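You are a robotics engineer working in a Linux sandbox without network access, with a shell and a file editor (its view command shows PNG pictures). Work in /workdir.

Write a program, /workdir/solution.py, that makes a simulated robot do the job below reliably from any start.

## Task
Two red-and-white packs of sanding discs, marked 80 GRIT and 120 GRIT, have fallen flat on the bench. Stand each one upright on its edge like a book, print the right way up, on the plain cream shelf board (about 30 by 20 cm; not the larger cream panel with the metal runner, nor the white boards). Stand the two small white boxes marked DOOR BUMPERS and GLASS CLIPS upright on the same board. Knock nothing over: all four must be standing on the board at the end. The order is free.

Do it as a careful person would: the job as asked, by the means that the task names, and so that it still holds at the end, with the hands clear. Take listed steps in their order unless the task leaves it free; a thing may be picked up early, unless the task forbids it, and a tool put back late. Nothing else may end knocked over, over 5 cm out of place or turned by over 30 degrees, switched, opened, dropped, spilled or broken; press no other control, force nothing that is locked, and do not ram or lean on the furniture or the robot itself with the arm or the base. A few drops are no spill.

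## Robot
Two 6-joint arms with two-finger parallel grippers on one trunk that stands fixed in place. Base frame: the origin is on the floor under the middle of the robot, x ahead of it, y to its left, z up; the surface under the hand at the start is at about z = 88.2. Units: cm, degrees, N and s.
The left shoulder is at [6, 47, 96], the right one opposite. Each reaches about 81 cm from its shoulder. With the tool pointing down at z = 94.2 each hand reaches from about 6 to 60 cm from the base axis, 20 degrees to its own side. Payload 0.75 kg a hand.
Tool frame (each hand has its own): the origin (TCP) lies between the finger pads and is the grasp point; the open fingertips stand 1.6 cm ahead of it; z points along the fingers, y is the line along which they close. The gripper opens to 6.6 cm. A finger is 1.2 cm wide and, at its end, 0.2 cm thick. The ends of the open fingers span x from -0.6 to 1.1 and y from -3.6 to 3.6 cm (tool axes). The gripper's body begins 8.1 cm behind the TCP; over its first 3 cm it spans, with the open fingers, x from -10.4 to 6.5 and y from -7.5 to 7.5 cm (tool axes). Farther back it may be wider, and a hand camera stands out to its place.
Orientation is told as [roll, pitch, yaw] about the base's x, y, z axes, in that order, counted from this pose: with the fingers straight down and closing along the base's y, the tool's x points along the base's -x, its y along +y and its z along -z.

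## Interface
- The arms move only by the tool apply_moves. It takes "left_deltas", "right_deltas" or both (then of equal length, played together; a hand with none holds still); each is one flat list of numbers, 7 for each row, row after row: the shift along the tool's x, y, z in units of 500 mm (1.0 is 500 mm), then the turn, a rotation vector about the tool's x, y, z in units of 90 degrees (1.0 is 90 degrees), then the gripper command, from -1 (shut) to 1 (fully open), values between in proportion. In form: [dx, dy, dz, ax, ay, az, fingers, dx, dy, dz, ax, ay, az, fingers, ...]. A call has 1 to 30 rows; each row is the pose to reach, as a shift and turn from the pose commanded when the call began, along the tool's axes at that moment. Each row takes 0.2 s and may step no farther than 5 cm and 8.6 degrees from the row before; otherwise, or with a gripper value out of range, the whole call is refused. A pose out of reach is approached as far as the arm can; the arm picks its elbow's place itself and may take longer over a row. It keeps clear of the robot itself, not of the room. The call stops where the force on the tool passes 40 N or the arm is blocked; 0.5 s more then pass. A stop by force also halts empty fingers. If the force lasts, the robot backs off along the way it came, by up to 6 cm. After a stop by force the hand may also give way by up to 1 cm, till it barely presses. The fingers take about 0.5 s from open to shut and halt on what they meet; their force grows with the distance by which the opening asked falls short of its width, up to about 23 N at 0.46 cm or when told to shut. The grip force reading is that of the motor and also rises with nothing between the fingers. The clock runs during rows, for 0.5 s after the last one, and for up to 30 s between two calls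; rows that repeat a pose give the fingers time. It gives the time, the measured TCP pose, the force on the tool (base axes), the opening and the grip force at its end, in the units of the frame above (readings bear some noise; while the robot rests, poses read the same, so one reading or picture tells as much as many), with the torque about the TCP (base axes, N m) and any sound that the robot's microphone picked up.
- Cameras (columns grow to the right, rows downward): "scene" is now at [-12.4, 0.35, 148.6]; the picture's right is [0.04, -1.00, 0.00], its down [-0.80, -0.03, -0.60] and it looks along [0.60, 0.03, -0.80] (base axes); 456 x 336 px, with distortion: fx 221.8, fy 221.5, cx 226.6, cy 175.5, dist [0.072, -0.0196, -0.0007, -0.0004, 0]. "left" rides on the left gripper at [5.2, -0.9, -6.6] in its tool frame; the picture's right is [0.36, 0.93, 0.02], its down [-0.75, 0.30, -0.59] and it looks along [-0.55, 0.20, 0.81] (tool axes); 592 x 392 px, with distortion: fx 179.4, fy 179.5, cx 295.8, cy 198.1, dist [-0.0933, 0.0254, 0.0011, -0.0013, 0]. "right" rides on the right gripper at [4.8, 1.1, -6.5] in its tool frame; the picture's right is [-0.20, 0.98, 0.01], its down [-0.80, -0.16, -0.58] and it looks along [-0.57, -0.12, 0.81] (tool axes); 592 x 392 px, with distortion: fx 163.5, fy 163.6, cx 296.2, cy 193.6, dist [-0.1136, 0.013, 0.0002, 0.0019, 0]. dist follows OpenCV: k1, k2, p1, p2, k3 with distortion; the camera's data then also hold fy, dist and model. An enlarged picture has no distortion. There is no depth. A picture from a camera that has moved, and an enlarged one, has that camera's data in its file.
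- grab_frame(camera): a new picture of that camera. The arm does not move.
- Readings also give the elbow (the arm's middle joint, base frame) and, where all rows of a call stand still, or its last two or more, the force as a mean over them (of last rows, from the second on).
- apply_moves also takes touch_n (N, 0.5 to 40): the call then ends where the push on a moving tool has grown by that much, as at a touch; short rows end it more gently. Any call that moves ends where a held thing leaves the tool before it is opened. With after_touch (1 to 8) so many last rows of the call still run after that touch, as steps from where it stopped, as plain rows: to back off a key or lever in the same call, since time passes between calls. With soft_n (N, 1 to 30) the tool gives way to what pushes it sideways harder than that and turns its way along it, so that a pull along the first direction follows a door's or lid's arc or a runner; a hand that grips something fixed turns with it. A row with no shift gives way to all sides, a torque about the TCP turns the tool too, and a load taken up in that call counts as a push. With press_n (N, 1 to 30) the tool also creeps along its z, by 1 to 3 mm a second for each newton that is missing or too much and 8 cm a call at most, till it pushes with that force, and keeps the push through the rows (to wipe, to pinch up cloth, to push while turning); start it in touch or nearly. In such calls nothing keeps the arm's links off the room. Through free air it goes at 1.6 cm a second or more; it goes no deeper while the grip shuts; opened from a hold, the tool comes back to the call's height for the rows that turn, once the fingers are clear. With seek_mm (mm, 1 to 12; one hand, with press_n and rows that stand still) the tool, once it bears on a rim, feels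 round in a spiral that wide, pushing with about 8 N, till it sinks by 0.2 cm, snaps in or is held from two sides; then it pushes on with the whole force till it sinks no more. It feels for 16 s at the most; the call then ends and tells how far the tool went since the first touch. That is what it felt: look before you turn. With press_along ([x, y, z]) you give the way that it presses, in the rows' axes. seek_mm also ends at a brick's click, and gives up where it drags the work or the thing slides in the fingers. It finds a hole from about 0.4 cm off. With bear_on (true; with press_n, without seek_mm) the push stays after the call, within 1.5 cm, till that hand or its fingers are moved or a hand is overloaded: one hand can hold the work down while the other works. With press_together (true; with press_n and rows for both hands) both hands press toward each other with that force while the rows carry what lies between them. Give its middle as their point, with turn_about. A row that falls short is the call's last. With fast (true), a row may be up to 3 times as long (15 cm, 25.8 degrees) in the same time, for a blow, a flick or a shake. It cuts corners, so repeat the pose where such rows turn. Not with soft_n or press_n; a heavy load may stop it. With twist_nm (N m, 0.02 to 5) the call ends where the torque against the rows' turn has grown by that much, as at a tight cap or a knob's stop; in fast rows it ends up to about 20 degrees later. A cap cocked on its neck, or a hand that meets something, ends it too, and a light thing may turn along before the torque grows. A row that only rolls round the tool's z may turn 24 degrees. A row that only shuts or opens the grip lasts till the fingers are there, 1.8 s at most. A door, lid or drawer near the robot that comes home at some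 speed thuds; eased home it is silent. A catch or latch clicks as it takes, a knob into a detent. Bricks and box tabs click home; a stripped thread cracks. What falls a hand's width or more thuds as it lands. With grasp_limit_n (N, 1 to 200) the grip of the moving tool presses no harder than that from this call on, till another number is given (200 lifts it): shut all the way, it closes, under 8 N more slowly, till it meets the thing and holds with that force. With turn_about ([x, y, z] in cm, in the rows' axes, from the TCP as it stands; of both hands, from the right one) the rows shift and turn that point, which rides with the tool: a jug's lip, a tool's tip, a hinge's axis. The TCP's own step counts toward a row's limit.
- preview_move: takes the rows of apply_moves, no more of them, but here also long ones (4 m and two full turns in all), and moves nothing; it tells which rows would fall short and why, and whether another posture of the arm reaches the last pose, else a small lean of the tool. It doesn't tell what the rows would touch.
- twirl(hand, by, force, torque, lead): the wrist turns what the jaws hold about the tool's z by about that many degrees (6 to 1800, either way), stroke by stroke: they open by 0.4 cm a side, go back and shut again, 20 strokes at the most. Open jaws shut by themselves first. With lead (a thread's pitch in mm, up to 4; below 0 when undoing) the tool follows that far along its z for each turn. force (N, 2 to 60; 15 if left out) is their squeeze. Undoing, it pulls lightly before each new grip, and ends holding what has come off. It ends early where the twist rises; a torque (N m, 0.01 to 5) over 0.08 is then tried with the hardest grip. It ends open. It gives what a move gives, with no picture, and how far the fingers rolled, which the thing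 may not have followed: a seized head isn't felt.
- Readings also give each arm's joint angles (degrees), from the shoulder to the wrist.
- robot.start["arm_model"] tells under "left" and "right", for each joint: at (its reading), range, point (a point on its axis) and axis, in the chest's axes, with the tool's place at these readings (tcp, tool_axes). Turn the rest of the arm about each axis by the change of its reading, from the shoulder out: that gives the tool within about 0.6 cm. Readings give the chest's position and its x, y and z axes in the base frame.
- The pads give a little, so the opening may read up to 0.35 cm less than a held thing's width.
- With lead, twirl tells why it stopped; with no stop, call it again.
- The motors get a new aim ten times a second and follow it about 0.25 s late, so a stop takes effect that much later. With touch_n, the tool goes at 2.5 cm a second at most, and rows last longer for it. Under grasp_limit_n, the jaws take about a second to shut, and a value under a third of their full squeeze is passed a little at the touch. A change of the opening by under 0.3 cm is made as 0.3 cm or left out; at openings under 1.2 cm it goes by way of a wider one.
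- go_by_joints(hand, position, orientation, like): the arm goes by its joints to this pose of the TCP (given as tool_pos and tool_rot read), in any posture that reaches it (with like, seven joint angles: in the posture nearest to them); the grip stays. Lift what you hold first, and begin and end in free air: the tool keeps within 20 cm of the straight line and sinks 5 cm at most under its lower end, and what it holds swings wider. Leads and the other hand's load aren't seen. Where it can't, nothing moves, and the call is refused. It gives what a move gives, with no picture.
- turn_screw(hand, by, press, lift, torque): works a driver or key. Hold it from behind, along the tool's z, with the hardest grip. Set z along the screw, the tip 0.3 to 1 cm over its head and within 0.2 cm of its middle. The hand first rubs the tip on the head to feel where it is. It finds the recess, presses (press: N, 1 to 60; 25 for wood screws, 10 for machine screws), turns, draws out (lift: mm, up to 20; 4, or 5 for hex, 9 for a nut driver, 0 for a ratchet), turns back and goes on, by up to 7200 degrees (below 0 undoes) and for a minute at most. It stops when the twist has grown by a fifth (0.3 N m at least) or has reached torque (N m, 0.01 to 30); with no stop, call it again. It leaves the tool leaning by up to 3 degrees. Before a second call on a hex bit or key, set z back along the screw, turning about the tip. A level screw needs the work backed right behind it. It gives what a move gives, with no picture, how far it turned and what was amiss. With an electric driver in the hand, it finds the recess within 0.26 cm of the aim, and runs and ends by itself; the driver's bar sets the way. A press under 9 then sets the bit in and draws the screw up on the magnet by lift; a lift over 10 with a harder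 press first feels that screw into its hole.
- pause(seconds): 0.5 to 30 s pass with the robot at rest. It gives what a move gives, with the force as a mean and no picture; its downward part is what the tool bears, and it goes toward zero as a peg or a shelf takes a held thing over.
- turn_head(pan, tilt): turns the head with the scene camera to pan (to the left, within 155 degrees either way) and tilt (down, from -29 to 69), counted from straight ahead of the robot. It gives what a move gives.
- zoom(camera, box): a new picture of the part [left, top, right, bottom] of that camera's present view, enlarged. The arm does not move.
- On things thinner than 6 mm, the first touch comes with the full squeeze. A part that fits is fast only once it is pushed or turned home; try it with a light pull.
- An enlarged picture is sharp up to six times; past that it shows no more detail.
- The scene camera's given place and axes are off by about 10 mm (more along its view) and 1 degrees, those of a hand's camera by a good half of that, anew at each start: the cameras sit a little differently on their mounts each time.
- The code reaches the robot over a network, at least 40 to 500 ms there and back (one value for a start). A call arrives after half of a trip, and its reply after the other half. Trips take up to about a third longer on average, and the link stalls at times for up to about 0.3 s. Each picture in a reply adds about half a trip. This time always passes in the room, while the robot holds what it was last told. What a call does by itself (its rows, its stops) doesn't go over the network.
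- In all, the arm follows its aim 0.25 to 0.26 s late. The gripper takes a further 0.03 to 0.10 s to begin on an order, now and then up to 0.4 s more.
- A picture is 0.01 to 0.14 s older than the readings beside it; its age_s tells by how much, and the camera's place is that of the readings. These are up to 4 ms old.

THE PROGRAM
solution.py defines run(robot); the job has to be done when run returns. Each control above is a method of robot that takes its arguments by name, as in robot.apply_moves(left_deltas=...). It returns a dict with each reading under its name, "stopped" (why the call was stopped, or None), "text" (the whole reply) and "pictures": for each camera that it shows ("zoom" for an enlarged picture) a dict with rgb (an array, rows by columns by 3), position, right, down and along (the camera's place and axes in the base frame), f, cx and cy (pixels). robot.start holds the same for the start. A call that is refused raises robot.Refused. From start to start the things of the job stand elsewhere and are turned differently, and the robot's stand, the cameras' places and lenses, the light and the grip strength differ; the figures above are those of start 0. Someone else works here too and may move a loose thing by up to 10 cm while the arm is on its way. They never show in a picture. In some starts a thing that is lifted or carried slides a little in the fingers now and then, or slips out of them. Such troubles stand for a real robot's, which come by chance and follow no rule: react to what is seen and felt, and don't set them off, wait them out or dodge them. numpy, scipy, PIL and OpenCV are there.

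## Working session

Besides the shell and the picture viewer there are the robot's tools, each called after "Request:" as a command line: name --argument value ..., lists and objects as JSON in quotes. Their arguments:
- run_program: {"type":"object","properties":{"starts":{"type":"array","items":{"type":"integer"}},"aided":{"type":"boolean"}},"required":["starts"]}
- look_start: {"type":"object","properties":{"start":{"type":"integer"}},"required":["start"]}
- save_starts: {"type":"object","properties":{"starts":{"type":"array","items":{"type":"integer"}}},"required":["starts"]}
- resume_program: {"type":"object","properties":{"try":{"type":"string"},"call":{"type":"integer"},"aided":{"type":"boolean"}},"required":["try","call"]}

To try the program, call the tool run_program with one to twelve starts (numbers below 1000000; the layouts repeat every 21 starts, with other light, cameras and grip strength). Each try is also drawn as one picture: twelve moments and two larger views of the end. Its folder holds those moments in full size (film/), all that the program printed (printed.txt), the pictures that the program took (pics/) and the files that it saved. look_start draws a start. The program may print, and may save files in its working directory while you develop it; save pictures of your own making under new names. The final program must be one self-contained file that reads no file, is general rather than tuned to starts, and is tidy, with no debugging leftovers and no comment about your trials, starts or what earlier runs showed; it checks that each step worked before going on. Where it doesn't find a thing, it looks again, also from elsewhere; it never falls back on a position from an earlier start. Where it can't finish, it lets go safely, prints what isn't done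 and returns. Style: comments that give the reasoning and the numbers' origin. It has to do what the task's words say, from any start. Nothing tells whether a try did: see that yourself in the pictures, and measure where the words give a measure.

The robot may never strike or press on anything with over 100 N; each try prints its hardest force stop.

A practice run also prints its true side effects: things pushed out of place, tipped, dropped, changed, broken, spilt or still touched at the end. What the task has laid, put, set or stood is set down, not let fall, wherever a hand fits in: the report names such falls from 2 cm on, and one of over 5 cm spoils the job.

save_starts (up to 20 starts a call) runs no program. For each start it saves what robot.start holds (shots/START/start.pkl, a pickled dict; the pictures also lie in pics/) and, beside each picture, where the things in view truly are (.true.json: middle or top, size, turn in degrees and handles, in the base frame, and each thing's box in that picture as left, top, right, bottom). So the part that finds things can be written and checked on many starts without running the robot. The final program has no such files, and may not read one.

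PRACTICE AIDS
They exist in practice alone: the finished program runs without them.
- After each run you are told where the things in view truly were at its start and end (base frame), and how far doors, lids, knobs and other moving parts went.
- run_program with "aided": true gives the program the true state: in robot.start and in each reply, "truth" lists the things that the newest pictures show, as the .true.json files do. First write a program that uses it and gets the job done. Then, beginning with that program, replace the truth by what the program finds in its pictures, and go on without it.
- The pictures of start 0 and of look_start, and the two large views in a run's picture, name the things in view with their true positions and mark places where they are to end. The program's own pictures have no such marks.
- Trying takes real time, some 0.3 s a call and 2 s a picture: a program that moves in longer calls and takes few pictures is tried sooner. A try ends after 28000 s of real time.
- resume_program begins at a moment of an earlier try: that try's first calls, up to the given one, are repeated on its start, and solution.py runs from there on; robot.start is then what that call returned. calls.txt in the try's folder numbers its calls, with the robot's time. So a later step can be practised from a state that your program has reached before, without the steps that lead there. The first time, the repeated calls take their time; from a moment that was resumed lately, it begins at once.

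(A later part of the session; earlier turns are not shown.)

```bash
cd /workdir && cat src/a_geometry.py src/b_vision.py
```

```text
import cv2
import numpy as np
from scipy.optimize import least_squares
from scipy.spatial.transform import Rotation

# ----------------------------------------------------------------------------------------------
# Geometry. Poses are 4 x 4 matrices; lengths are in cm and angles in degrees throughout.
# ----------------------------------------------------------------------------------------------

X, Y, UP = np.eye(3)


def unit(v):
    return v / np.maximum(np.linalg.norm(v, axis=-1, keepdims=True), 1e-9)


def ramp(value, zero, one):
    """0 at `zero`, 1 at `one`, linear between: a soft threshold."""
    return np.clip((value - zero) / (one - zero), 0, 1)


def turn(vector):
    """Rotation matrix (or matrices) of a rotation vector."""
    return Rotation.from_rotvec(np.array(vector, float), degrees=True).as_matrix()


def turn_vector(matrix):
    return Rotation.from_matrix(matrix).as_rotvec(degrees=True)


def about_z(angle):
    c, s = np.cos(np.radians(angle)), np.sin(np.radians(angle))
    return np.array([[c, -s, 0], [s, c, 0], [0, 0, 1]])


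def about_y(angle):
    c, s = np.cos(np.radians(angle)), np.sin(np.radians(angle))
    return np.array([[c, 0, s], [0, 1, 0], [-s, 0, c]])


def heading(v):
    return np.degrees(np.arctan2(v[1], v[0]))


def angle_between(a, b):
    return np.degrees(np.arccos(np.clip(unit(a) @ unit(b), -1, 1)))


def wrapped(angle):
    return (angle + 180) % 360 - 180


def frame(rotation, position):
    pose = np.zeros(np.shape(rotation)[:-2] + (4, 4))
    pose[..., :3, :3], pose[..., :3, 3], pose[..., 3, 3] = rotation, position, 1
    return pose


def inverse(pose):
    return frame(pose[:3, :3].T, -pose[:3, :3].T @ pose[:3, 3])


def shifted(pose, by):
    return frame(pose[:3, :3], pose[:3, 3] + by)


def turned(pose, vector, about):
    """The pose turned by a rotation vector about a point."""
    rotation = turn(vector)
    return frame(rotation @ pose[:3, :3], about + rotation @ (pose[:3, 3] - about))


def placed(pose, points):
    """Points given in the pose's own frame (of one pose or of many), in the outer frame."""
    return points @ np.swapaxes(pose[..., :3, :3], -1, -2) + pose[..., None, :3, 3]


def gap(a, b):
    """Distance and angle between two poses."""
    return np.linalg.norm(a[:3, 3] - b[:3, 3]), np.linalg.norm(turn_vector(a[:3, :3].T @ b[:3, :3]))


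def blend(a, b, share):
    """The pose that share of the way from a to b."""
    rotation = a[:3, :3] @ turn(share * turn_vector(a[:3, :3].T @ b[:3, :3]))
    return frame(rotation, a[:3, 3] + share * (b[:3, 3] - a[:3, 3]))


def grid(*axes):
    return np.stack(np.meshgrid(*axes, indexing='ij'), -1).reshape(-1, len(axes)).astype(float)


CORNERS = grid((-1, 1), (-1, 1), (-1, 1))


# ----------------------------------------------------------------------------------------------
# Seeing. Packs, boxes and the board are all blocks. A random search over the colours of a
# block's faces finds it roughly, then a fit to its edges finds it to about a pixel.
# ----------------------------------------------------------------------------------------------

class Kind:
    """The look of a block, in coordinates from -1 to 1 along its width, thickness and height.

    A carton has a band of ink at the top of its front and back and a stripe of it along its
    top, so the ink also tells which way up the print is.
    """

    def __init__(self, name, size, ink=None):
        self.name, self.size, self.ink = name, np.array(size), ink
        faces = [side * axis for axis in np.eye(3) for side in (1, -1)]

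        # Spots on the faces, placed clear of the ink's borders.
        steps = (-0.85, -0.45, 0, 0.45, 0.85), (-0.72, 0, 0.72), (-0.8, -0.3, 0.3, 0.65, 0.87)
        spots = [(p, n) for n in faces for p in grid(*[(k,) if k else s for k, s in zip(n, steps)])]
        self.spot, self.spot_face = map(np.array, zip(*spots))
        self.spot_ink = self.inked(self.spot, self.spot_face)

        # Marks along the edges, each with the face on either side and the way into that side.
        lines = [(a + b, np.cross(a, b), (a, b), (-b, -a))
                 for i, a in enumerate(faces) for b in faces[:i] if a @ b == 0]
        rim = [(mid + t * way, sides) for mid, way, sides, _ in lines for t in (-0.75, 0, 0.75)]
        self.rim, self.rim_faces = map(np.array, zip(*rim))
        if ink:
            lines += [(UP + s * STRIPE * Y, X, (UP, UP), (Y, -Y)) for s in (1, -1)]
            lines += [(s * Y + BAND * UP, X, (s * Y, s * Y), (UP, -UP)) for s in (1, -1)]
        marks = [(mid + t * way, way, sides, inward) for mid, way, sides, inward in lines
                 for t in np.linspace(-0.9, 0.9, int(6 + abs(way @ self.size)))]
        self.mark, self.mark_way, self.mark_faces, self.mark_inward = map(np.array, zip(*marks))
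        self.mark_ink = self.inked(self.mark[:, None] + 0.01 * self.mark_inward, self.mark_faces)

    def inked(self, point, face):
        stripe = (face[..., 2] > 0) & (abs(point[..., 1]) < STRIPE)
        band = (face[..., 1] != 0) & (point[..., 2] > BAND)
        return (stripe | band) & (self.ink is not None)


# Measured in enlarged pictures: the stripe is 38 % of a carton's thickness and the band is the
# top 24 % of its height. The sizes are only first guesses; each thing is measured when found.
STRIPE, BAND = 0.38, 0.52
PACK = Kind('pack of sanding discs', (13.5, 3.0, 14.0), 'red')
BOX = Kind('small box', (9.0, 5.0, 11.0), 'green')
BOARD = Kind('shelf board', (30.0, 20.0, 1.8))

# The bench's wood reflects this share of what the cream board does, in red, green and blue.
# There is wood in every picture, so it serves to take out each camera's colour cast.
WOOD = np.array([0.755, 0.67, 0.545])

RANDOM = np.random.default_rng(0)


def camera_pose(picture):
    axes = np.column_stack([picture['right'], picture['down'], picture['along']])
    return frame(Rotation.from_matrix(axes).as_matrix(), picture['position'])


def sample(image, pixels, outside=0):
    flat = np.clip(pixels, -1e4, 1e4).astype(np.float32).reshape(len(pixels), -1, 2)
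    values = cv2.remap(image, flat, None, cv2.INTER_LINEAR, borderValue=(outside,) * 4)
    return values.reshape(pixels.shape[:-1] + image.shape[2:])


class View:
    """A picture, its camera, and its colours as they would be with the board for white."""

    def __init__(self, picture, pose, white=None):
        self.pose = pose
        self.focal = np.array([picture['f'], picture.get('fy', picture['f'])])
        self.centre = np.array([picture['cx'], picture['cy']])
        self.dist = np.array(picture.get('dist', np.zeros(5)), float)
        rgb = cv2.GaussianBlur(np.asarray(picture['rgb'], np.float32), (0, 0), 0.7)
        self.clear = np.ones(rgb.shape[:2], np.float32)     # 0 where the robot is in the way
        self.white = self.white_by_wood(rgb) if white is None else white
        self.rgb = (rgb / self.white).astype(np.float32)

        # Log ratios don't change with shade. Typical (redness, yellowness, light):
        # card (0, -0.05, 0.1), wood (0.11, 0.2, -0.4), red ink (0.64, 0.2, -1.1),
        # green ink (-0.23, 0.1, -0.6). The limits lie between these.
        red, green, blue = cv2.split(np.log(self.rgb + 0.03))
        redness, yellowness, self.light = red - green, green - blue, green
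        self.tint = redness - 0.55 * yellowness     # 0 for wood, and for card lit by the wood
        self.ink = {
            'red': ramp(self.tint, 0.1, 0.3) * ramp(self.light, -2.8, -2.3),
            'green': (ramp(self.tint, -0.06, -0.16) * ramp(redness, 0.08, 0)
                      * ramp(yellowness, -0.12, -0.02) * ramp(self.light, -2.2, -1.7)),
            None: np.zeros_like(red)}
        self.pale = (ramp(redness + yellowness, 0.29, 0.12) * ramp(abs(self.tint), 0.16, 0.08)
                     * ramp(self.light, -1.6, -1.1))
        self.bright = self.pale * ramp(self.light, -0.7, -0.3)      # card or board facing up

    def white_by_wood(self, rgb):
        # Most of what lies within the arms' reach at about the bench's height is bare wood.
        pixels = self.pixels(grid(np.arange(30, 70, 2), np.arange(-50, 51, 2), (88,)))
        return np.median(sample(rgb, pixels)[sample(self.clear, pixels) > 0.99], axis=0) / WOOD

    def project(self, points):
        """Pixels of points in the camera's frame; far outside the picture if they can't show."""
        depth = np.maximum(points[..., 2], 0.01)
        x, y = points[..., 0] / depth, points[..., 1] / depth
        r2 = np.minimum(x * x + y * y, 4.0)     # the lens model is of no use farther out
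        k1, k2, p1, p2, k3 = self.dist
        gain = np.where(r2 < 4.0, 1 + r2 * (k1 + r2 * (k2 + r2 * k3)), 10)
        bent = (x * gain + 2 * p1 * x * y + p2 * (r2 + 2 * x * x),
                y * gain + 2 * p2 * x * y + p1 * (r2 + 2 * y * y))
        return np.stack(bent, -1) * self.focal + self.centre

    def pixels(self, points):
        return self.project(placed(inverse(self.pose), points))

    def hide(self, points):
        """Marks what a convex body covers."""
        pixels = np.clip(self.pixels(points), -3000, 3000).astype(np.int32)
        cv2.fillConvexPoly(self.clear, cv2.convexHull(pixels), 0)

    def on_level(self, pixels, height):
        """Where the pixels' rays meet that height."""
        lens = np.array([[self.focal[0], 0, self.centre[0]], [0, self.focal[1], self.centre[1]], UP])
        flat = cv2.undistortPoints(np.array(pixels, float).reshape(-1, 1, 2), lens, self.dist)[:, 0]
        rays = np.column_stack([flat, np.ones(len(flat))]) @ self.pose[:3, :3].T
        return self.pose[:3, 3] + rays * ((height - self.pose[2, 3]) / np.minimum(rays[:, 2], -0.01))[:, None]


def colour_score(view, kind, sizes, poses):
    """How well the colours agree with the block at each pose (camera frame); 2 at best."""
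    half = np.reshape(sizes, (-1, 1, 3)) / 2
    eye = -np.einsum('nij,ni->nj', poses[:, :3, :3], poses[:, :3, 3])

    def facing(points, faces):
        return (eye @ faces.T - (points * faces).sum(-1)) / np.linalg.norm(eye, axis=1)[:, None]

    def mean(values, weights):
        return (values * weights).sum(1) / (weights.sum(1) + 0.05)

    def colours(points):
        return np.moveaxis(sample(maps, view.project(placed(poses, points))), -1, 0)

    maps = np.dstack([view.ink[kind.ink], view.pale, view.bright, view.clear]) * view.clear[..., None]
    spots, rim = kind.spot * half, kind.rim * half
    shown = np.clip(facing(spots, kind.spot_face), 0, 0.6)
    outline = facing(rim, kind.rim_faces[:, 0]) * facing(rim, kind.rim_faces[:, 1]) < 0
    ink, pale, bright, clear = colours(spots)
    card = np.where(view.pose[2, :3] @ poses[:, :3, :3] @ kind.spot_face.T > 0.7, bright, pale)
    out_ink, out_pale, _, _ = colours(rim + 0.7 * kind.rim_faces.sum(1))    # beside the outline
    unseen = 0.4 * (1 - clear)      # what can't be seen counts neither for nor against
    return (mean(ink - 0.5 * card + unseen, shown * kind.spot_ink)
            + mean(card - ink + unseen, shown * ~kind.spot_ink)
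            - mean(out_ink + (0.4 if kind.ink else 1) * out_pale, outline))


def search(score, guesses, spread):
    """The best parameters found by breeding from the best guesses, and their score.

    spread holds the first step for each parameter, or rows of steps in several together.
    """
    spread = np.diag(spread) if np.ndim(spread) == 1 else spread
    for shrink in (1, 0.75, 0.55, 0.4, 0.3, 0.2, 0.12):
        best = guesses[np.argsort(-score(guesses))[:40]]
        young = np.repeat(best, 10, axis=0)
        guesses = np.vstack([best, young + shrink * RANDOM.normal(size=young.shape) @ spread])
    scores = score(guesses)
    return guesses[scores.argmax()], scores.max()


def colour_steps(view, pixels, outward, offsets, suits):
    """For each mark and each offset along its normal, how much like its edge that looks (0 to 1).

    suits(inner, outer) rates the colours at pixels on both sides of a step.
    """
    step = outward[:, None]
    line = pixels[:, None] + step * offsets[:, None]
    inner, outer = sample(view.rgb, line - 0.7 * step), sample(view.rgb, line + 0.7 * step)
    slope = np.linalg.norm(inner - outer, axis=-1)
    peak = slope >= cv2.dilate(slope, np.ones((1, 7), np.uint8))
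    peak[:, [0, -1]] = False
    contrast = slope / (0.1 + np.linalg.norm(inner + outer, axis=-1) / 2)
    clear = sample(view.clear, line - 3 * step) * sample(view.clear, line + 3 * step) > 0.99
    return peak * clear * ramp(contrast, 0.015, 0.08) * suits(line - 2 * step, line + 2 * step)


def fit_marks(view, marks, x, mean, sigma, reaches):
    """Moves the parameters x, believed to be mean +- sigma, till a model's edges lie on the picture's.

    marks(x) gives a function from parameters to the pixels of the marks that show at x, their
    outward normals and their rating of colours. Edges are sought within each of the reaches
    (pixels) in turn. Returns x and the share of the marks that lie on an edge.
    """
    x, sigma = np.array(x, float), np.array(sigma, float)
    for reach in reaches:
        locate, outward, suits = marks(x)
        pixels = locate(x)
        seen = sample(view.clear, pixels) > 0.99 if len(pixels) else np.zeros(0)
        if seen.sum() < 20:
            return x, 0.0
        rows, offsets = np.arange(len(pixels)), np.arange(-reach, reach + 0.01, 0.25)
        steps = colour_steps(view, pixels, outward, offsets, suits) * seen[:, None]
        slopes = np.column_stack([((locate(x + d) - pixels) * outward).sum(1) * 1000
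                                  for d in np.diag(sigma / 1000)]) * seen[:, None]
        pull = (mean - x) / sigma

        # First the move that suits all marks together, so that print or a neighbouring edge
        # can't capture a part of them; then least squares on the steps nearest to that.
        width = 0.6 + reach / 8
        nearness = np.minimum(steps @ np.exp(-((offsets[:, None] - offsets) / width) ** 2), 1)
        nearness[:, [0, -1]] = 0

        def score(moves):
            index = np.clip(np.rint((moves @ slopes.T + reach) * 4), 0, len(offsets) - 1)
            return nearness[rows, index.astype(int)].sum(1) - ((moves - pull) ** 2).sum(1)

        stiffness = slopes.T @ slopes / seen.sum() / (reach / 8) ** 2 + np.eye(len(x))
        spread = np.linalg.cholesky(np.linalg.inv(stiffness)).T
        guesses = RANDOM.normal(size=(1500, len(x))) @ spread * np.linspace(0, 2, 1500)[:, None]
        move, _ = search(score, guesses, 0.7 * spread)
        for _ in range(4):
            trust = steps * np.exp(-((offsets - (slopes @ move)[:, None]) / (1.5 * width)) ** 2)
            offset, trust = offsets[trust.argmax(1)], trust.max(1)
            move = np.linalg.solve(slopes.T @ (slopes * trust[:, None]) + np.eye(len(x)),
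                                   slopes.T @ (offset * trust) + pull)
        x += move * sigma
    return x, ((abs(offset - slopes @ move) < 1.3) & (trust > 0.1))[seen].mean()


def fit_block(view, kind, model, x, mean, sigma, reaches=(20, 12, 6, 3)):
    """Edge fit of a block; model(x) gives its pose in the camera's frame and its size."""
    sign = -1 if kind.ink == 'green' else 1

    def marks(now):
        pose, size = model(now)
        to_eye = unit(inverse(pose)[:3, 3] - kind.mark * size / 2)
        shown = (kind.mark_faces * to_eye[:, None]).sum(-1) > 0.1      # not just grazed
        keep = np.flatnonzero(shown.any(1) & ~(shown & kind.mark_ink).all(1))
        side = (shown * (1 + kind.mark_ink)).argmax(1)[keep]            # the inner side: ink first
        inked, crease = kind.mark_ink[keep, side][:, None], shown[keep].all(1)[:, None]

        def locate(trial, by=0):
            pose, size = model(trial)
            return view.project(placed(pose, kind.mark[keep] * size / 2 + by))

        def suits(inner, outer):
            ink = ramp(sign * (sample(view.tint, inner) - sample(view.tint, outer)), 0.02, 0.1)
            no_ink = (1 - sample(view.ink[kind.ink], inner)) * (1 - sample(view.ink[kind.ink], outer))
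            pale_in, pale_out = sample(view.pale, inner), sample(view.pale, outer)
            beyond = np.where(crease, pale_out, 1 - pale_out)       # more card, or likely wood
            return np.where(inked, ink, no_ink * (0.4 + 0.6 * pale_in) * (0.5 + 0.5 * beyond))

        pixels = locate(now)
        normal = unit(locate(now, 0.02 * kind.mark_way[keep]) - pixels)[:, ::-1] * (1, -1)
        inward = locate(now, 0.02 * kind.mark_inward[keep, side]) - pixels
        return locate, -normal * np.sign((normal * inward).sum(1))[:, None], suits

    return fit_marks(view, marks, x, mean, sigma, reaches)


def best_of(tries, attempt, enough=0.9):
    """The best result of a few attempts, each giving (result, support)."""
    best = attempt()
    for _ in range(tries - 1):
        if best[1] >= enough:
            break
        best = max(best, attempt(), key=lambda found: found[1])
    return best


# The outline of a fingertip as the hand's camera sees it: outer edge, end and inner edge, in tool
# axes with y counted from the pad. Fitted once to pictures of the gripper.
FINGER_OUTLINE = np.array([[[1.60, 1.17, -1.4], [0.85, 0.27, 1.6]],
                           [[0.85, 0.04, 1.6], [-0.11, 0.04, 1.6]],
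                           [[-0.11, 0.04, 1.6], [-1.12, 0.30, -1.4]]])
MIRROR = np.array([1, -1, 1])


def fit_mount(view, mount, opening):
    """The hand camera's true pose in the tool's frame, from where it sees the open fingertips."""
    ends = FINGER_OUTLINE + opening / 2 * Y
    way = np.tile(ends[:, 1] - ends[:, 0], (10, 1))
    points = np.linspace(ends[:, 0], ends[:, 1], 12)[1:-1].reshape(-1, 3)
    points, way = np.vstack([points, points * MIRROR]), np.vstack([way, -way * MIRROR])

    def moved(x):
        return frame(mount[:3, :3] @ turn(x[3:]), mount[:3, 3] + x[:3])

    def locate(x, by=0):
        return view.project(placed(inverse(moved(x)), points + by))

    def dark_inside(inner, outer):
        dark = sample(view.light, inner)
        return ramp(dark, -0.9, -1.3) * ramp(sample(view.light, outer) - dark, 0.2, 0.7)

    def marks(x):
        return locate, unit(locate(x, 0.01 * way) - locate(x))[:, ::-1] * (-1, 1), dark_inside

    sigma = np.array([0.5, 0.5, 0.6, 0.4, 0.4, 0.4])    # as much as a hand's camera may be off
    x, support = best_of(12, lambda: fit_marks(view, marks, RANDOM.normal(size=6) * sigma,
                                               np.zeros(6), sigma, (24, 12, 6, 3)))
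    return moved(x), support


def hide_fingers(view, mount, opening):
    """Marks what the fingers cover in a hand's picture."""
    ends = FINGER_OUTLINE + opening / 2 * Y
    for side in (np.ones(3), MIRROR):
        (outer, a), _, (b, inner) = view.project(placed(inverse(mount), ends * side))
        wedge = np.array([a + 8 * (outer - a), a, b, b + 8 * (inner - b)])
        cv2.fillPoly(view.clear, [np.rint(wedge).astype(np.int32)], 0)


def fit_from_hand(view, mount, kind, size, expected, shift_cm, turn_deg):
    """A block's pose in the tool's frame, sought round the expected one, and the fit's support."""
    sigma = np.array([shift_cm] * 3 + [turn_deg] * 3)

    def seen(x):
        return inverse(mount) @ frame(turn(x[..., 3:]), x[..., :3]) @ expected

    def score(xs):
        return colour_score(view, kind, size, seen(xs)) - 0.02 * ((xs / sigma) ** 2).sum(1)

    def attempt():
        rough, _ = search(score, RANDOM.normal(size=(1500, 6)) * sigma, 0.35 * sigma)
        x, support = fit_block(view, kind, lambda x: (seen(x), size), rough, np.zeros(6), sigma)
        looks_right = colour_score(view, kind, size, seen(x)[None])[0] > (0.9 if kind.ink else 0.3)
        return mount @ seen(x), support * looks_right

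    return best_of(4, attempt, 0.8)
```

```bash
cd /workdir && cat src/c_arm.py src/d_bench.py
```

```text
# ----------------------------------------------------------------------------------------------
# The arms. Ways are planned in joint angles, so that every row is known to be within reach.
# Joints here are waist, shoulder, elbow, forearm roll, wrist pitch and wrist roll, all counted
# in the right arm's sense.
# ----------------------------------------------------------------------------------------------

# From robot.start["arm_model"]: the distances between the joints, and the upper arm's crank.
UPPER_ARM, FOREARM, HAND, CRANK = 30.59, 30.0, 19.97, 11.25
# The joints' ranges, cut short of the stretched elbow and the straight wrist, where a small
# step of the tool needs a large one of the joints.
LOWEST = np.array([-175, -104, 20, -175, 5, -175])
HIGHEST = np.array([175, 70, 172, 175, 126, 175])
FINGERS_DOWN = np.diag([-1.0, 1.0, -1.0])
FULL_OPENING = 6.6
PAD = np.array([0.35, 0, 0])        # the middle of the pads, from FINGER_OUTLINE
TIP = np.array([0.35, 0, 1.6])


class Trouble(Exception):
    """A step didn't work out; the thing has to be looked at afresh."""


def forward(joints):
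    """The tool's pose, counted from the shoulder."""
    waist, shoulder, elbow, roll, pitch, twist = joints
    upper, fore = about_z(waist) @ about_y(shoulder + CRANK), about_z(waist) @ about_y(shoulder + elbow)
    tool = fore @ about_z(roll) @ about_y(pitch) @ about_z(twist)
    return frame(tool, UPPER_ARM * upper[:, 2] + FOREARM * fore[:, 2] + HAND * tool[:, 2])


def backward(pose):
    """Joint angles for one pose or many, counted from the shoulder; stretched if out of reach."""
    def acos(value):
        return np.degrees(np.arccos(np.clip(value, -1, 1)))

    def atan(y, x):
        return np.degrees(np.arctan2(y, x))

    wrist = pose[..., :3, 3] - HAND * pose[..., :3, 2]
    span = np.linalg.norm(wrist, axis=-1)
    waist = atan(wrist[..., 1], wrist[..., 0])
    shoulder = (acos(wrist[..., 2] / span) - CRANK
                - acos((UPPER_ARM ** 2 + span ** 2 - FOREARM ** 2) / (2 * UPPER_ARM * span)))
    elbow = acos((span ** 2 - UPPER_ARM ** 2 - FOREARM ** 2) / (2 * UPPER_ARM * FOREARM)) + CRANK
    fore = turn(np.multiply.outer(waist, UP)) @ turn(np.multiply.outer(shoulder + elbow, Y))
    rest = np.swapaxes(fore, -1, -2) @ pose[..., :3, :3]
    return np.stack([waist, shoulder, elbow, atan(rest[..., 1, 2], rest[..., 0, 2]),
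                     acos(rest[..., 2, 2]), atan(rest[..., 2, 1], -rest[..., 2, 0])], -1)


def leeway(joints):
    """Degrees to the nearest joint limit; below 0 if out of reach."""
    return np.minimum(joints - LOWEST, HIGHEST - joints).min(-1)


def block_points(low, high, step=2.5):
    return grid(*[np.linspace(a, b, int(np.ceil((b - a) / step)) + 1) for a, b in zip(low, high)])


# The hand's bulk in tool axes, from the robot's description and from pictures of it: the rail
# that carries the fingers, the bracket on its back and the wrist.
HAND_PARTS = [block_points((-3.2, -7.5, -12), (3.2, 7.5, -8.1)),
              block_points((-10.4, -2.6, -14), (-3.2, 2.6, -8.1)),
              block_points((-3.3, -3.3, -23), (3.3, 3.3, -12), 4)]
# A finger is a wedge: (z, half its width, inner face, outer face), y counted from the pad.
FINGER = np.array([(PAD[0] + side * half, y, z) for side in (-1, 0, 1) for z, half, *faces in
                   ((1.6, 0.5, 0, 0.3), (0, 0.95, 0.15, 0.75), (-2, 1.55, 0.35, 1.4),
                    (-4.5, 2.4, 0.6, 2.4), (-8, 2.4, 0.6, 2.4)) for y in faces])


class Arm:
    """One arm. Poses given to it are true ones, in the frame of the scene camera's survey.

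    The readings are off by a fixed angle in each joint, and the survey by a shift. Both are
    learned from what the hand's camera sees.
    """

    def __init__(self, robot, side):
        self.robot, self.side = robot, side
        self.sign = 1 if side == 'left' else -1
        start = robot.start
        self.shoulder = np.add(start['chest position'], start['arm_model'][side]['point'][1])
        self.bias, self.offset, self.sightings = np.zeros(6), np.zeros(3), []
        self.read(start)
        self.aim, self.asked = self.joints, FULL_OPENING
        self.mount = inverse(self.pose) @ camera_pose(start['pictures'][side])
        self.white = None

    def read(self, reply):
        rotation = Rotation.from_euler('xyz', reply[self.side + '_tool_rot'], degrees=True).as_matrix()
        self.joints = backward(frame(rotation @ FINGERS_DOWN, reply[self.side + '_tool_pos'] - self.shoulder))
        self.opening = reply[self.side + '_gripper_width']
        self.force = np.array(reply[self.side + '_force'])

    def pose_at(self, joints):
        return shifted(forward(joints + self.bias), self.shoulder + self.offset)

    def joints_for(self, pose):
        return backward(frame(pose[..., :3, :3], pose[..., :3, 3] - self.shoulder - self.offset)) - self.bias

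    @property
    def pose(self):
        return self.pose_at(self.joints)

    def learn(self, true_pose):
        """Takes in that the tool is truly at this pose now."""
        self.sightings.append((self.joints, true_pose))
        sigma = np.array([1.2, 0.7, 0.7, 3, 2.5, 4, 1.5, 1.5, 1.5])     # biases, then the shift

        def misfit(x):
            self.bias, self.offset = np.split(x * sigma, [6])
            errors = [x]
            for joints, seen in self.sightings:
                pose = self.pose_at(joints)
                trust = 2 if seen is true_pose else 1
                errors += [trust * (pose - seen)[:3, 3] / 0.4,
                           trust * turn_vector(pose[:3, :3] @ seen[:3, :3].T) / 1.4]
            return np.concatenate(errors)

        misfit(least_squares(misfit, np.r_[self.bias, self.offset] / sigma, ftol=1e-3).x)
        self.offset += (true_pose - self.pose)[:3, 3]       # exact here, where it is needed next

    def hand_parts(self, opening):
        finger = FINGER + opening / 2 * Y
        camera = placed(self.mount, CORNERS * 0.9 - 0.8 * UP)     # a small cube behind its lens
        return [finger, finger * MIRROR, camera] + HAND_PARTS

    def parts(self, joints, opening):
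        """Points of the hand's and the arm's parts, each part roughly convex."""
        tool = self.pose_at(joints)
        shoulder, wrist = self.shoulder + self.offset, tool[:3, 3] - HAND * tool[:3, 2]
        elbow = shoulder + UPPER_ARM * (about_z(joints[0]) @ about_y(joints[1] + CRANK))[:, 2]
        links = [(np.linspace(a, b, 7)[:, None] + 2.6 * CORNERS).reshape(-1, 3)
                 for a, b in ((wrist, elbow), (elbow, shoulder))]
        return [placed(tool, part) for part in self.hand_parts(opening)] + links

    def look(self):
        picture = self.robot.grab_frame(camera=self.side)['pictures'][self.side]
        view = View(picture, self.pose @ self.mount, self.white)
        hide_fingers(view, self.mount, self.opening)
        return view

    def play(self, rows, **options):
        """One call of apply_moves through these joint angles. Returns why it stopped, or None."""
        origin, numbers = inverse(forward(self.aim)), []
        for joints in rows:
            step = origin @ forward(joints)
            numbers += [*step[:3, 3] / 50, *turn_vector(step[:3, :3]) / 90, 2 * self.asked / FULL_OPENING - 1]
        reply = self.robot.apply_moves(**{self.side + '_deltas': [float(n) for n in numbers]}, **options)
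        self.read(reply)
        self.aim = self.joints if reply['stopped'] else rows[-1]    # a stop resets the command
        return reply['stopped']

    def follow(self, way, pace=3.0, **options):
        """Moves through a list of joint angles, at `pace` cm a row or less."""
        way = [self.aim, *way]
        fine = np.vstack([np.linspace(a, b, int(abs(b - a).max() / 2) + 2) for a, b in zip(way, way[1:])])
        poses = [forward(joints) for joints in fine]
        cm, degrees = np.transpose([gap(a, b) for a, b in zip(poses, poses[1:])])
        swing = min(7.8, 2.6 * pace)        # a row may turn the tool by 8.6 degrees at most
        effort = np.max([cm / pace, degrees / swing, abs(np.diff(fine, axis=0))[:, :3].max(1) / (0.7 * swing),
                         abs(np.diff(fine, axis=0))[:, 3:].max(1) / (1.2 * swing)], axis=0)
        done = np.r_[0, np.cumsum(effort)]
        steps = np.r_[0.5, np.ones(max(0, int(np.ceil(done[-1] - 1)))), 0.5]     # ease in and out
        marks = np.cumsum(steps) / steps.sum() * done[-1]
        rows = np.column_stack([np.interp(marks, done, column) for column in fine.T])
        for first in range(0, len(rows), 30):
            stopped = self.play(rows[first:first + 30], **options)
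            if stopped:
                return stopped
        return None

    def line(self, *poses):
        """Joint angles along straight lines through these poses."""
        steps = [blend(a, b, share) for a, b in zip(poses, poses[1:])
                 for share in np.linspace(0, 1, int(max(gap(a, b)[0], gap(a, b)[1] / 4)) + 2)[1:]]
        return self.joints_for(np.array(steps))

    def grip(self, opening):
        self.asked = opening
        self.play([self.aim] * 3)


# ----------------------------------------------------------------------------------------------
# The bench, as the scene camera sees it.
# ----------------------------------------------------------------------------------------------

# The ways in which a carton can rest.
UPRIGHT, FLAT, ON_SIDE, ON_HEAD = np.eye(3), turn(90 * X), turn(90 * Y), turn(180 * X)


class Thing:
    def __init__(self, kind, size, pose):
        self.kind, self.size, self.pose = kind, size, pose

    @property
    def middle(self):
        return self.pose[:3, 3]

    @property
    def corners(self):
        return placed(self.pose, CORNERS * self.size / 2)

    def distance(self, points):
        """Of the points from its surface; below 0 inside."""
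        beyond = abs(placed(inverse(self.pose), points)) - self.size / 2
        return np.linalg.norm(np.maximum(beyond, 0), axis=-1) + np.minimum(beyond.max(-1), 0)


def resting(spots, rest, size, level):
    """The pose of a block that rests on a level at (x, y, yaw); of one such spot or of many."""
    height = level + abs(rest[2]) @ np.transpose(size) / 2
    return frame(turn(spots[..., 2:3] * UP) @ rest, spots[..., :3] * (1, 1, 0) + np.multiply.outer(height, UP))


class Bench:
    """The board, the bench's height and front edge, and the cartons."""

    def __init__(self, robot, arms):
        self.robot, self.arms = robot, arms
        self.correction, self.white, self.things = np.eye(4), None, []
        self.face(0, 48)

    def face(self, pan, tilt):
        self.robot.turn_head(pan=pan, tilt=tilt)
        self.whole = self.view_of(self.robot.grab_frame(camera='scene')['pictures']['scene'])

    def view_of(self, picture):
        view = View(picture, camera_pose(picture) @ self.correction, self.white)
        self.white = view.white
        for arm in self.arms:
            for part in arm.parts(arm.joints, arm.opening):
                view.hide(part)
        return view

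    def close_up(self, point, radius):
        """An enlarged picture that shows so many cm round a point."""
        rows, columns = self.whole.clear.shape
        depth = placed(inverse(self.whole.pose), point[None])[0, 2]
        half = min(self.whole.focal[1] * radius / depth, rows / 2 - 1) * np.array([columns / rows, 1])
        centre = np.clip(self.whole.pixels(point[None])[0], half, (columns, rows) - half - 1)
        box = [int(n) for n in (*centre - half, *centre + half)]
        return self.view_of(self.robot.zoom(camera='scene', box=box)['pictures']['zoom'])

    def overview(self):
        """All of the bench that the arms reach."""
        return self.close_up(self.whole.on_level([self.whole.centre], 88)[0], 45)

    def find_board(self, overview):
        """Finds the board, and from its known size the camera's tilt and the bench's height."""
        def rough_score(spots):
            poses = inverse(overview.pose) @ resting(spots, UPRIGHT, BOARD.size, 88)
            return colour_score(overview, BOARD, BOARD.size, poses)

        def camera(x):
            return turned(view.pose, (x[4], x[5], 0), view.pose[:3, 3])

        def model(x):
            return inverse(camera(x)) @ resting(x, UPRIGHT, BOARD.size, x[3]), BOARD.size

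        spots = grid(np.arange(25, 70, 2.5), np.arange(-35, 36, 2.5), np.arange(0, 180, 15))
        for _ in range(3):
            spot, _ = search(rough_score, spots, (1.5, 1.5, 8))
            view = self.close_up(np.r_[spot[:2], 89], 19)
            guess = np.r_[spot, 88, 0, 0]
            x, support = best_of(4, lambda: fit_block(view, BOARD, model, guess, guess, (5, 5, 10, 1.5, 1, 1)))
            # The larger panel fits only as a board that is much nearer than the bench can be.
            if support > 0.8 and abs(x[3] - 88) < 6 and abs(x[4:]).max() < 3.5:
                self.correction = self.correction @ inverse(view.pose) @ camera(x)
                self.whole.pose = overview.pose = camera(x)
                self.level, self.shelf = x[3], x[3] + BOARD.size[2]
                self.board = Thing(BOARD, BOARD.size, resting(x, UPRIGHT, BOARD.size, x[3]))
                return True
            spots = spots[np.linalg.norm(spots[:, :2] - spot[:2], axis=1) > 12]
        return False

    def find_edge(self, overview):
        """The front edge is the line where the lit top gives way to the shaded front."""
        along = np.arange(-50, 50, 1.0)

        def step(lines):
            points = np.stack(np.broadcast_arrays(lines[:, :1] + lines[:, 1:] * along, along, self.level), -1)
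            front, top, farther = (np.exp(sample(overview.light, overview.pixels(points + d * X), -9))
                                   for d in (-0.35, 0.35, 2.0))
            return (np.clip(top - front, -0.3, 0.3) * (np.minimum(top, farther) > 0.35)).mean(1)

        lines = grid(np.arange(10, self.board.corners[:, 0].min() + 4, 0.5), np.arange(-0.25, 0.25, 0.0125))
        (x, slope), contrast = search(step, lines, (0.3, 0.007))
        self.edge, self.outward = np.array([x, 0, self.level]), unit(np.array([-1, slope, 0]))
        return contrast > 0.08

    def overhang(self, points):
        return (points - self.edge) @ self.outward

    def rough_place(self, view, kind, size, rest, level):
        """The spot (x, y, yaw, scale) that best suits the ink in view, and its score."""
        ink = np.argwhere(cv2.blur(view.ink[kind.ink] * view.clear, (2, 2)) > 0.5)[:, ::-1]
        ground = view.on_level(ink, level + size[2] / 2) if len(ink) else np.zeros((0, 3))
        ink = ink[(ground[:, 0] < 92) & (abs(ground[:, 1]) < 65) & (self.overhang(ground) < 16)]
        if len(ink) < 5:
            return None, -1.0

        # Each guess lays some inked spot of the carton on some inked pixel. Pixels in a large
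        # patch are drawn less often, so that a small patch gets its turn too.
        cells = ink // 16 @ (1, 1000)
        _, cell, count = np.unique(cells, return_inverse=True, return_counts=True)
        pixels = RANDOM.choice(ink, 3000, p=count[cell] ** -0.5 / (count[cell] ** -0.5).sum())
        spots = np.c_[np.zeros((3000, 2)), RANDOM.uniform(0, 360, 3000), np.ones(3000)]
        inked = RANDOM.choice(kind.spot[kind.spot_ink], 3000) * size / 2
        inked = placed(resting(spots, rest, size, level), inked[:, None])[:, 0]
        spots[:, :2] = (view.on_level(pixels, inked[:, 2]) - inked)[:, :2]

        def score(spots):
            sizes = spots[:, 3:] * size
            poses = inverse(view.pose) @ resting(spots, rest, sizes, level)
            return colour_score(view, kind, sizes, poses) - 10 * (spots[:, 3] - 1) ** 2

        return search(score, spots, (1, 1, 8, 0.02))

    def exact_place(self, view, kind, size, rest, level, measure):
        """The carton that rests so in this view, and the fit's support."""
        def model(x):
            sized = size * (1 + x[3] + x[4:])
            return inverse(view.pose) @ resting(x, rest, sized, level), sized

        spot, score = self.rough_place(view, kind, size, rest, level)
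        if score < 0.6:
            return None, 0.0
        # Sizes vary by some percent, mostly all together; a pack's thickness varies by itself.
        loose = np.array([0.06, 0.01, 0.05 if kind is PACK else 0.01, 0.01]) * (1 if measure else 0.01)
        guess = np.r_[spot[:3], np.zeros(4)]
        x, support = fit_block(view, kind, model, guess, guess, np.r_[3, 3, 10, loose])
        pose, sized = model(x)
        looks_right = colour_score(view, kind, sized, pose[None])[0] > 0.8
        return Thing(kind, sized if measure else size, view.pose @ pose), support * looks_right

    def find(self, kind, known=None, overview=None):
        """Searches the whole bench for a known thing, or for one more of this kind."""
        size = kind.size if known is None else known.size
        rests = (UPRIGHT, FLAT, ON_SIDE, ON_HEAD)
        others = [thing for thing in self.things if thing is not known]
        overview = overview or self.overview()
        for other in others:
            overview.hide(other.corners)
        for _ in range(3):
            places = [(*self.rough_place(overview, kind, size, rest, self.level), rest) for rest in rests]
            spot, score, rest = max(places, key=lambda place: place[1])
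            if score < 0.6:
                break
            rough = Thing(kind, size, resting(spot, rest, size, self.level))
            view = self.close_up(rough.middle, 13)
            for other in others:
                if other.kind is kind or other.middle[0] < rough.middle[0]:
                    view.hide(other.corners)
            levels = [self.level] + [self.shelf] * int(self.board.distance(rough.corners).min() < 1)
            thing, support = max((self.exact_place(view, kind, size, rest, level, known is None)
                                  for rest in rests for level in levels), key=lambda found: found[1])
            if support > 0.7:
                return thing
            overview.hide(rough.corners)
        return None
```

```bash
cd /workdir && cat dev/spy.py dev/exp1.py dev/draw.py; cat mont.py tt.py
```

```text
import pickle, sys, traceback
np.set_printoptions(precision=2,suppress=True,linewidth=200)
LOG=open('log.txt','w')
def log(*a): print(*a,file=LOG,flush=True)
class Spy:
    def __init__(s,robot):
        s.robot=robot; s.start=robot.start; s.Refused=robot.Refused; s.calls=[]; s.truth=robot.start.get('truth',[])
    def __getattr__(s,name):
        def f(**k):
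            r=getattr(s.robot,name)(**k); fr=sys._getframe(1); arm=fr.f_locals.get('self'); rows=fr.f_locals.get('rows')
            s.calls.append(dict(name=name,args=k,reply=r,side=getattr(arm,'side',None),rows=np.array(rows) if name=='apply_moves' else None,before=getattr(arm,'joints',None),aim=getattr(arm,'aim',None),
              state={a:np.copy(getattr(arm,a)) for a in ('bias','offset','mount','white','correction') if hasattr(arm,a)},
              stack=[x.name for x in traceback.extract_stack()[6:-1]]))
            if r.get('truth'): s.truth=r['truth']
            odd=[k for k in r if k not in s.start and not any(w in k for w in ('allow a turn','mean force','taken','times;','stops so far'))]
            if r['stopped'] or odd: log('  #',len(s.calls),name,r['stopped'],[(k,r[k]) for k in odd if not (r['stopped'] and k in r['stopped'])])
            return r
        return f
    def true(s,kind,p):
        T=[t for t in s.truth if ('disc' if kind is PACK else 'kit') in t['name']]
        if not T: return None
        t=min(T,key=lambda t:np.linalg.norm(p-t['centre'])); return t['centre'],t['yaw'],t['tilt']
    def save(s): pickle.dump((s.start,s.calls),open('calls.pkl','wb'))
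def go(arm,pose,pace=2,n=2,tag='',**k):
    st=arm.follow(arm.line(arm.pose_at(arm.aim),pose),pace,**k); q=arm.joints_for(pose); e=[gap(arm.pose,pose)]
    for _ in range(n):
        if st or gap(arm.pose,pose)[0]<.15: break
        arm.follow([arm.aim+q-arm.joints]); e.append(gap(arm.pose,pose))
    log(tag,len(arm.robot.calls),'miss',np.array(e).T,(arm.pose-pose)[:3,3],'F',arm.force,'w',arm.opening) if n else log(tag,len(arm.robot.calls),(arm.pose-pose)[:3,3],'F',arm.force,'w',arm.opening)
def sight(arm,t,cm=1.5,deg=4):
    P,q=fit_from_hand(arm.look(),arm.mount,t.kind,t.size,inverse(arm.pose)@t.pose,cm,deg); T=t.pose@inverse(P)
    log('sight',round(q,2),(T-arm.pose)[:3,3],turn_vector(T[:3,:3]@arm.pose[:3,:3].T))
    if q>.7 and gap(T,arm.pose)[0]<3.5: arm.learn(T)
def park(arm):
    q=np.array([15*arm.sign,-15,85,0,110,0.])
    arm.follow([np.r_[arm.aim[0],q[1:]],q],4.5)
    P=shifted(forward(q),arm.shoulder)
    arm.read(arm.robot.go_by_joints(hand=arm.side,position=P[:3,3].tolist(),orientation=Rotation.from_matrix(P[:3,:3]@FINGERS_DOWN).as_euler('xyz',degrees=True).tolist())); arm.aim=q
def run(robot):
    robot=Spy(robot)
    try: work(robot)
    finally: robot.save()
def work(robot):
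    arms=[Arm(robot,s) for s in('left','right')]
    for a in arms:
        p=robot.start['pictures'][a.side]; v=View(p,camera_pose(p)); a.white=v.white; a.mount,q=fit_mount(v,a.mount,a.opening); park(a)
    B=Bench(robot,arms); ov=B.overview(); log(B.find_board(ov),B.find_edge(ov),B.edge,B.outward)
    for k in (PACK,PACK): B.things.append(B.find(k,None,ov))
    for a in arms:
        t=max(B.things,key=lambda t:t.middle[1]*a.sign)
        def again():
            v=B.close_up(t.middle,13); n,q=B.exact_place(v,PACK,t.size,FLAT,B.level,False)
            if q>.6: t.pose=n.pose
            log('pack',round(q,2),t.middle,heading(-t.pose[:3,2]),'overhang',B.overhang(t.middle+t.pose[:3,2]*t.size[2]/2),robot.true(PACK,t.middle))
        again()
        d=-t.pose[:3,2]; h=heading(d); R=about_z(h)@FINGERS_DOWN
        tip=t.middle+UP*t.size[1]/2+1.5*d
        P=frame(R,tip-R@TIP)
        a.follow([a.joints_for(shifted(P,12*UP))],4); go(a,shifted(P,3*UP),n=0); again(); sight(a,t)
        tip=t.middle+UP*t.size[1]/2+1.5*d; P=frame(R,tip-R@TIP)
        go(a,shifted(P,1*UP),tag='above')
        go(a,shifted(P,-.3*UP),1,n=0,tag='press'); go(a,shifted(P,-1*UP),1,n=0,tag='press')
        need=4-B.overhang(t.middle+t.pose[:3,2]*t.size[2]/2)
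        go(a,shifted(P,-1*UP+need*B.outward),.8,n=0,tag='drag')
        go(a,shifted(P,12*UP+need*B.outward),n=0)
        def grasp(depth):
            d=-t.pose[:3,2]; R=about_z(heading(d))@about_y(12)@about_z(a.sign*25)@about_y(90)@about_z(-a.sign*90)
            return frame(R,t.middle-d*(t.size[2]/2-depth)-R@TIP)
        a.follow([a.joints_for(shifted(grasp(-2-need),9*UP))],4); again()
        go(a,shifted(grasp(-2.5),5*UP),n=0); sight(a,t); go(a,grasp(-1.5),tag='before')
        oh=B.overhang(t.middle+t.pose[:3,2]*t.size[2]/2)
        if oh<1.5: continue
        go(a,grasp(oh-.5),1,tag='in'); a.look(); B.close_up(t.middle,13)
        a.grip(0); log('grip',a.opening,a.force); B.close_up(t.middle,13); log(robot.true(PACK,t.middle))
        ax=np.cross(UP,-t.pose[:3,2]); G=a.pose; foot=t.middle-t.pose[:3,2]*t.size[2]/2-UP*t.size[1]/2
        G0=turned(G,-12*ax,G[:3,3])
        a.follow(a.line(G,*[shifted(turned(G0,ax*k,foot),UP*min(2.5,k/10)) for k in range(15,91,15)]),2)
        B.close_up(a.pose[:3,3]-5*UP,14); a.look(); log('up',a.opening,a.force,robot.true(PACK,t.middle))
        hold=inverse(G0)@t.pose
        spot=B.board.middle+a.sign*8*Y; hd=heading(spot-a.shoulder)
        U=turned(G0,ax*90,foot); U=turned(U,UP*wrapped(hd-heading(U[:3,2])),U[:3,3]); U=shifted(U,np.r_[spot[:2],B.shelf+t.size[2]/2]-(U@hold)[:3,3])
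        log('joints',a.aim,a.joints_for(shifted(U,3*UP)))
        if leeway(a.joints_for(shifted(U,3*UP)))>0:
            A=a.pose_at(a.aim); mid=turned(A,UP*-a.sign*70,A[:3,3]); way=a.line(A,shifted(mid,UP),shifted(U,2*UP)); log('leeway',leeway(way).min())
            a.follow(way,2); B.close_up(a.pose[:3,3]-5*UP,14); log('carried',a.opening,a.force,robot.true(PACK,a.pose[:3,3]))
            sight(a,B.board,1,2)
        else: U=turned(G0,ax*90,foot)
        for z in (1,0.5,0,-.5,-1): go(a,shifted(U,z*UP),.7,n=0,tag='down')
        B.close_up(a.pose[:3,3]-5*UP,14); log(robot.true(PACK,a.pose[:3,3]))
        a.grip(6.6); go(a,shifted(U,-6*U[:3,2]+2*UP),n=0); B.close_up(a.pose[:3,3]-5*UP,14); log(robot.true(PACK,a.pose[:3,3])); park(a)
def draw(img,view,kind,Tcam,size,col=(0,255,0),k=1):
    eye=unit(inverse(Tcam)[:3,3]-kind.mark*size/2)
    sh=((kind.mark_faces*eye[:,None]).sum(-1)>0.0).any(1)
    for u,v in view.project(placed(Tcam,kind.mark[sh]*size/2)):
        if abs(u)<3000 and abs(v)<3000: cv2.circle(img,(int(((u+.5)*k-.5)*16),int(((v+.5)*k-.5)*16)),16,col,-1,cv2.LINE_AA,4)
    return img
def bgr(p): return np.ascontiguousarray(p['rgb'][:,:,::-1])
def true_pose(t):
    if 'disc' in t['name'] and t['tilt']>45: return frame(about_z(t['yaw'])@turn([90,0,0]),t['centre'])
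    return frame(about_z(t['yaw']),t['centre'])
import sys,cv2,numpy as np
def mont(out,files,cols=3,scale=1.0):
    ims=[cv2.imread(f) if isinstance(f,str) else f for f in files]
    ims=[cv2.resize(i,None,fx=scale,fy=scale,interpolation=cv2.INTER_CUBIC if scale>1 else cv2.INTER_AREA) for i in ims]
    h=max(i.shape[0] for i in ims); w=max(i.shape[1] for i in ims)
    rows=(len(ims)+cols-1)//cols
    M=np.zeros((rows*h,cols*w,3),np.uint8)
    for k,i in enumerate(ims):
        if isinstance(files[k],str): cv2.putText(i,files[k].replace('runs/','').replace('pics/','')[:-4],(3,12),0,0.4,(0,255,255),1)
        M[k//cols*h:k//cols*h+i.shape[0],k%cols*w:k%cols*w+i.shape[1]]=i
    cv2.imwrite(out,M)
if __name__=='__main__':
    mont(sys.argv[1],sys.argv[4:],int(sys.argv[2]),float(sys.argv[3]))
import json,glob,pickle,sys
def truth(s):
    T={}
    for f in sorted(glob.glob(f'shots/{s}/pics/*.true.json')):
        for t in json.load(open(f))['things']:
            T[(t['name'],tuple(t.get('centre',t.get('top',[]))))]=t
    return list(T.values())
if __name__=='__main__':
  for s in list(range(23))+[25]:
    d=pickle.load(open(f'shots/{s}/start.pkl','rb'))
    print('--',s,d['head pan, tilt'],d['left_tool_pos'],d['right_tool_pos'])
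    for t in sorted(truth(s),key=lambda t:t['name']):
        if t['name'] in('sanding disc pack','hardware kit box','adjustable shelf'):
            print('  ',t['name'][:8],t['centre'],t['size'],t['yaw'],t['tilt'],t['foot_top_z'][0])
```

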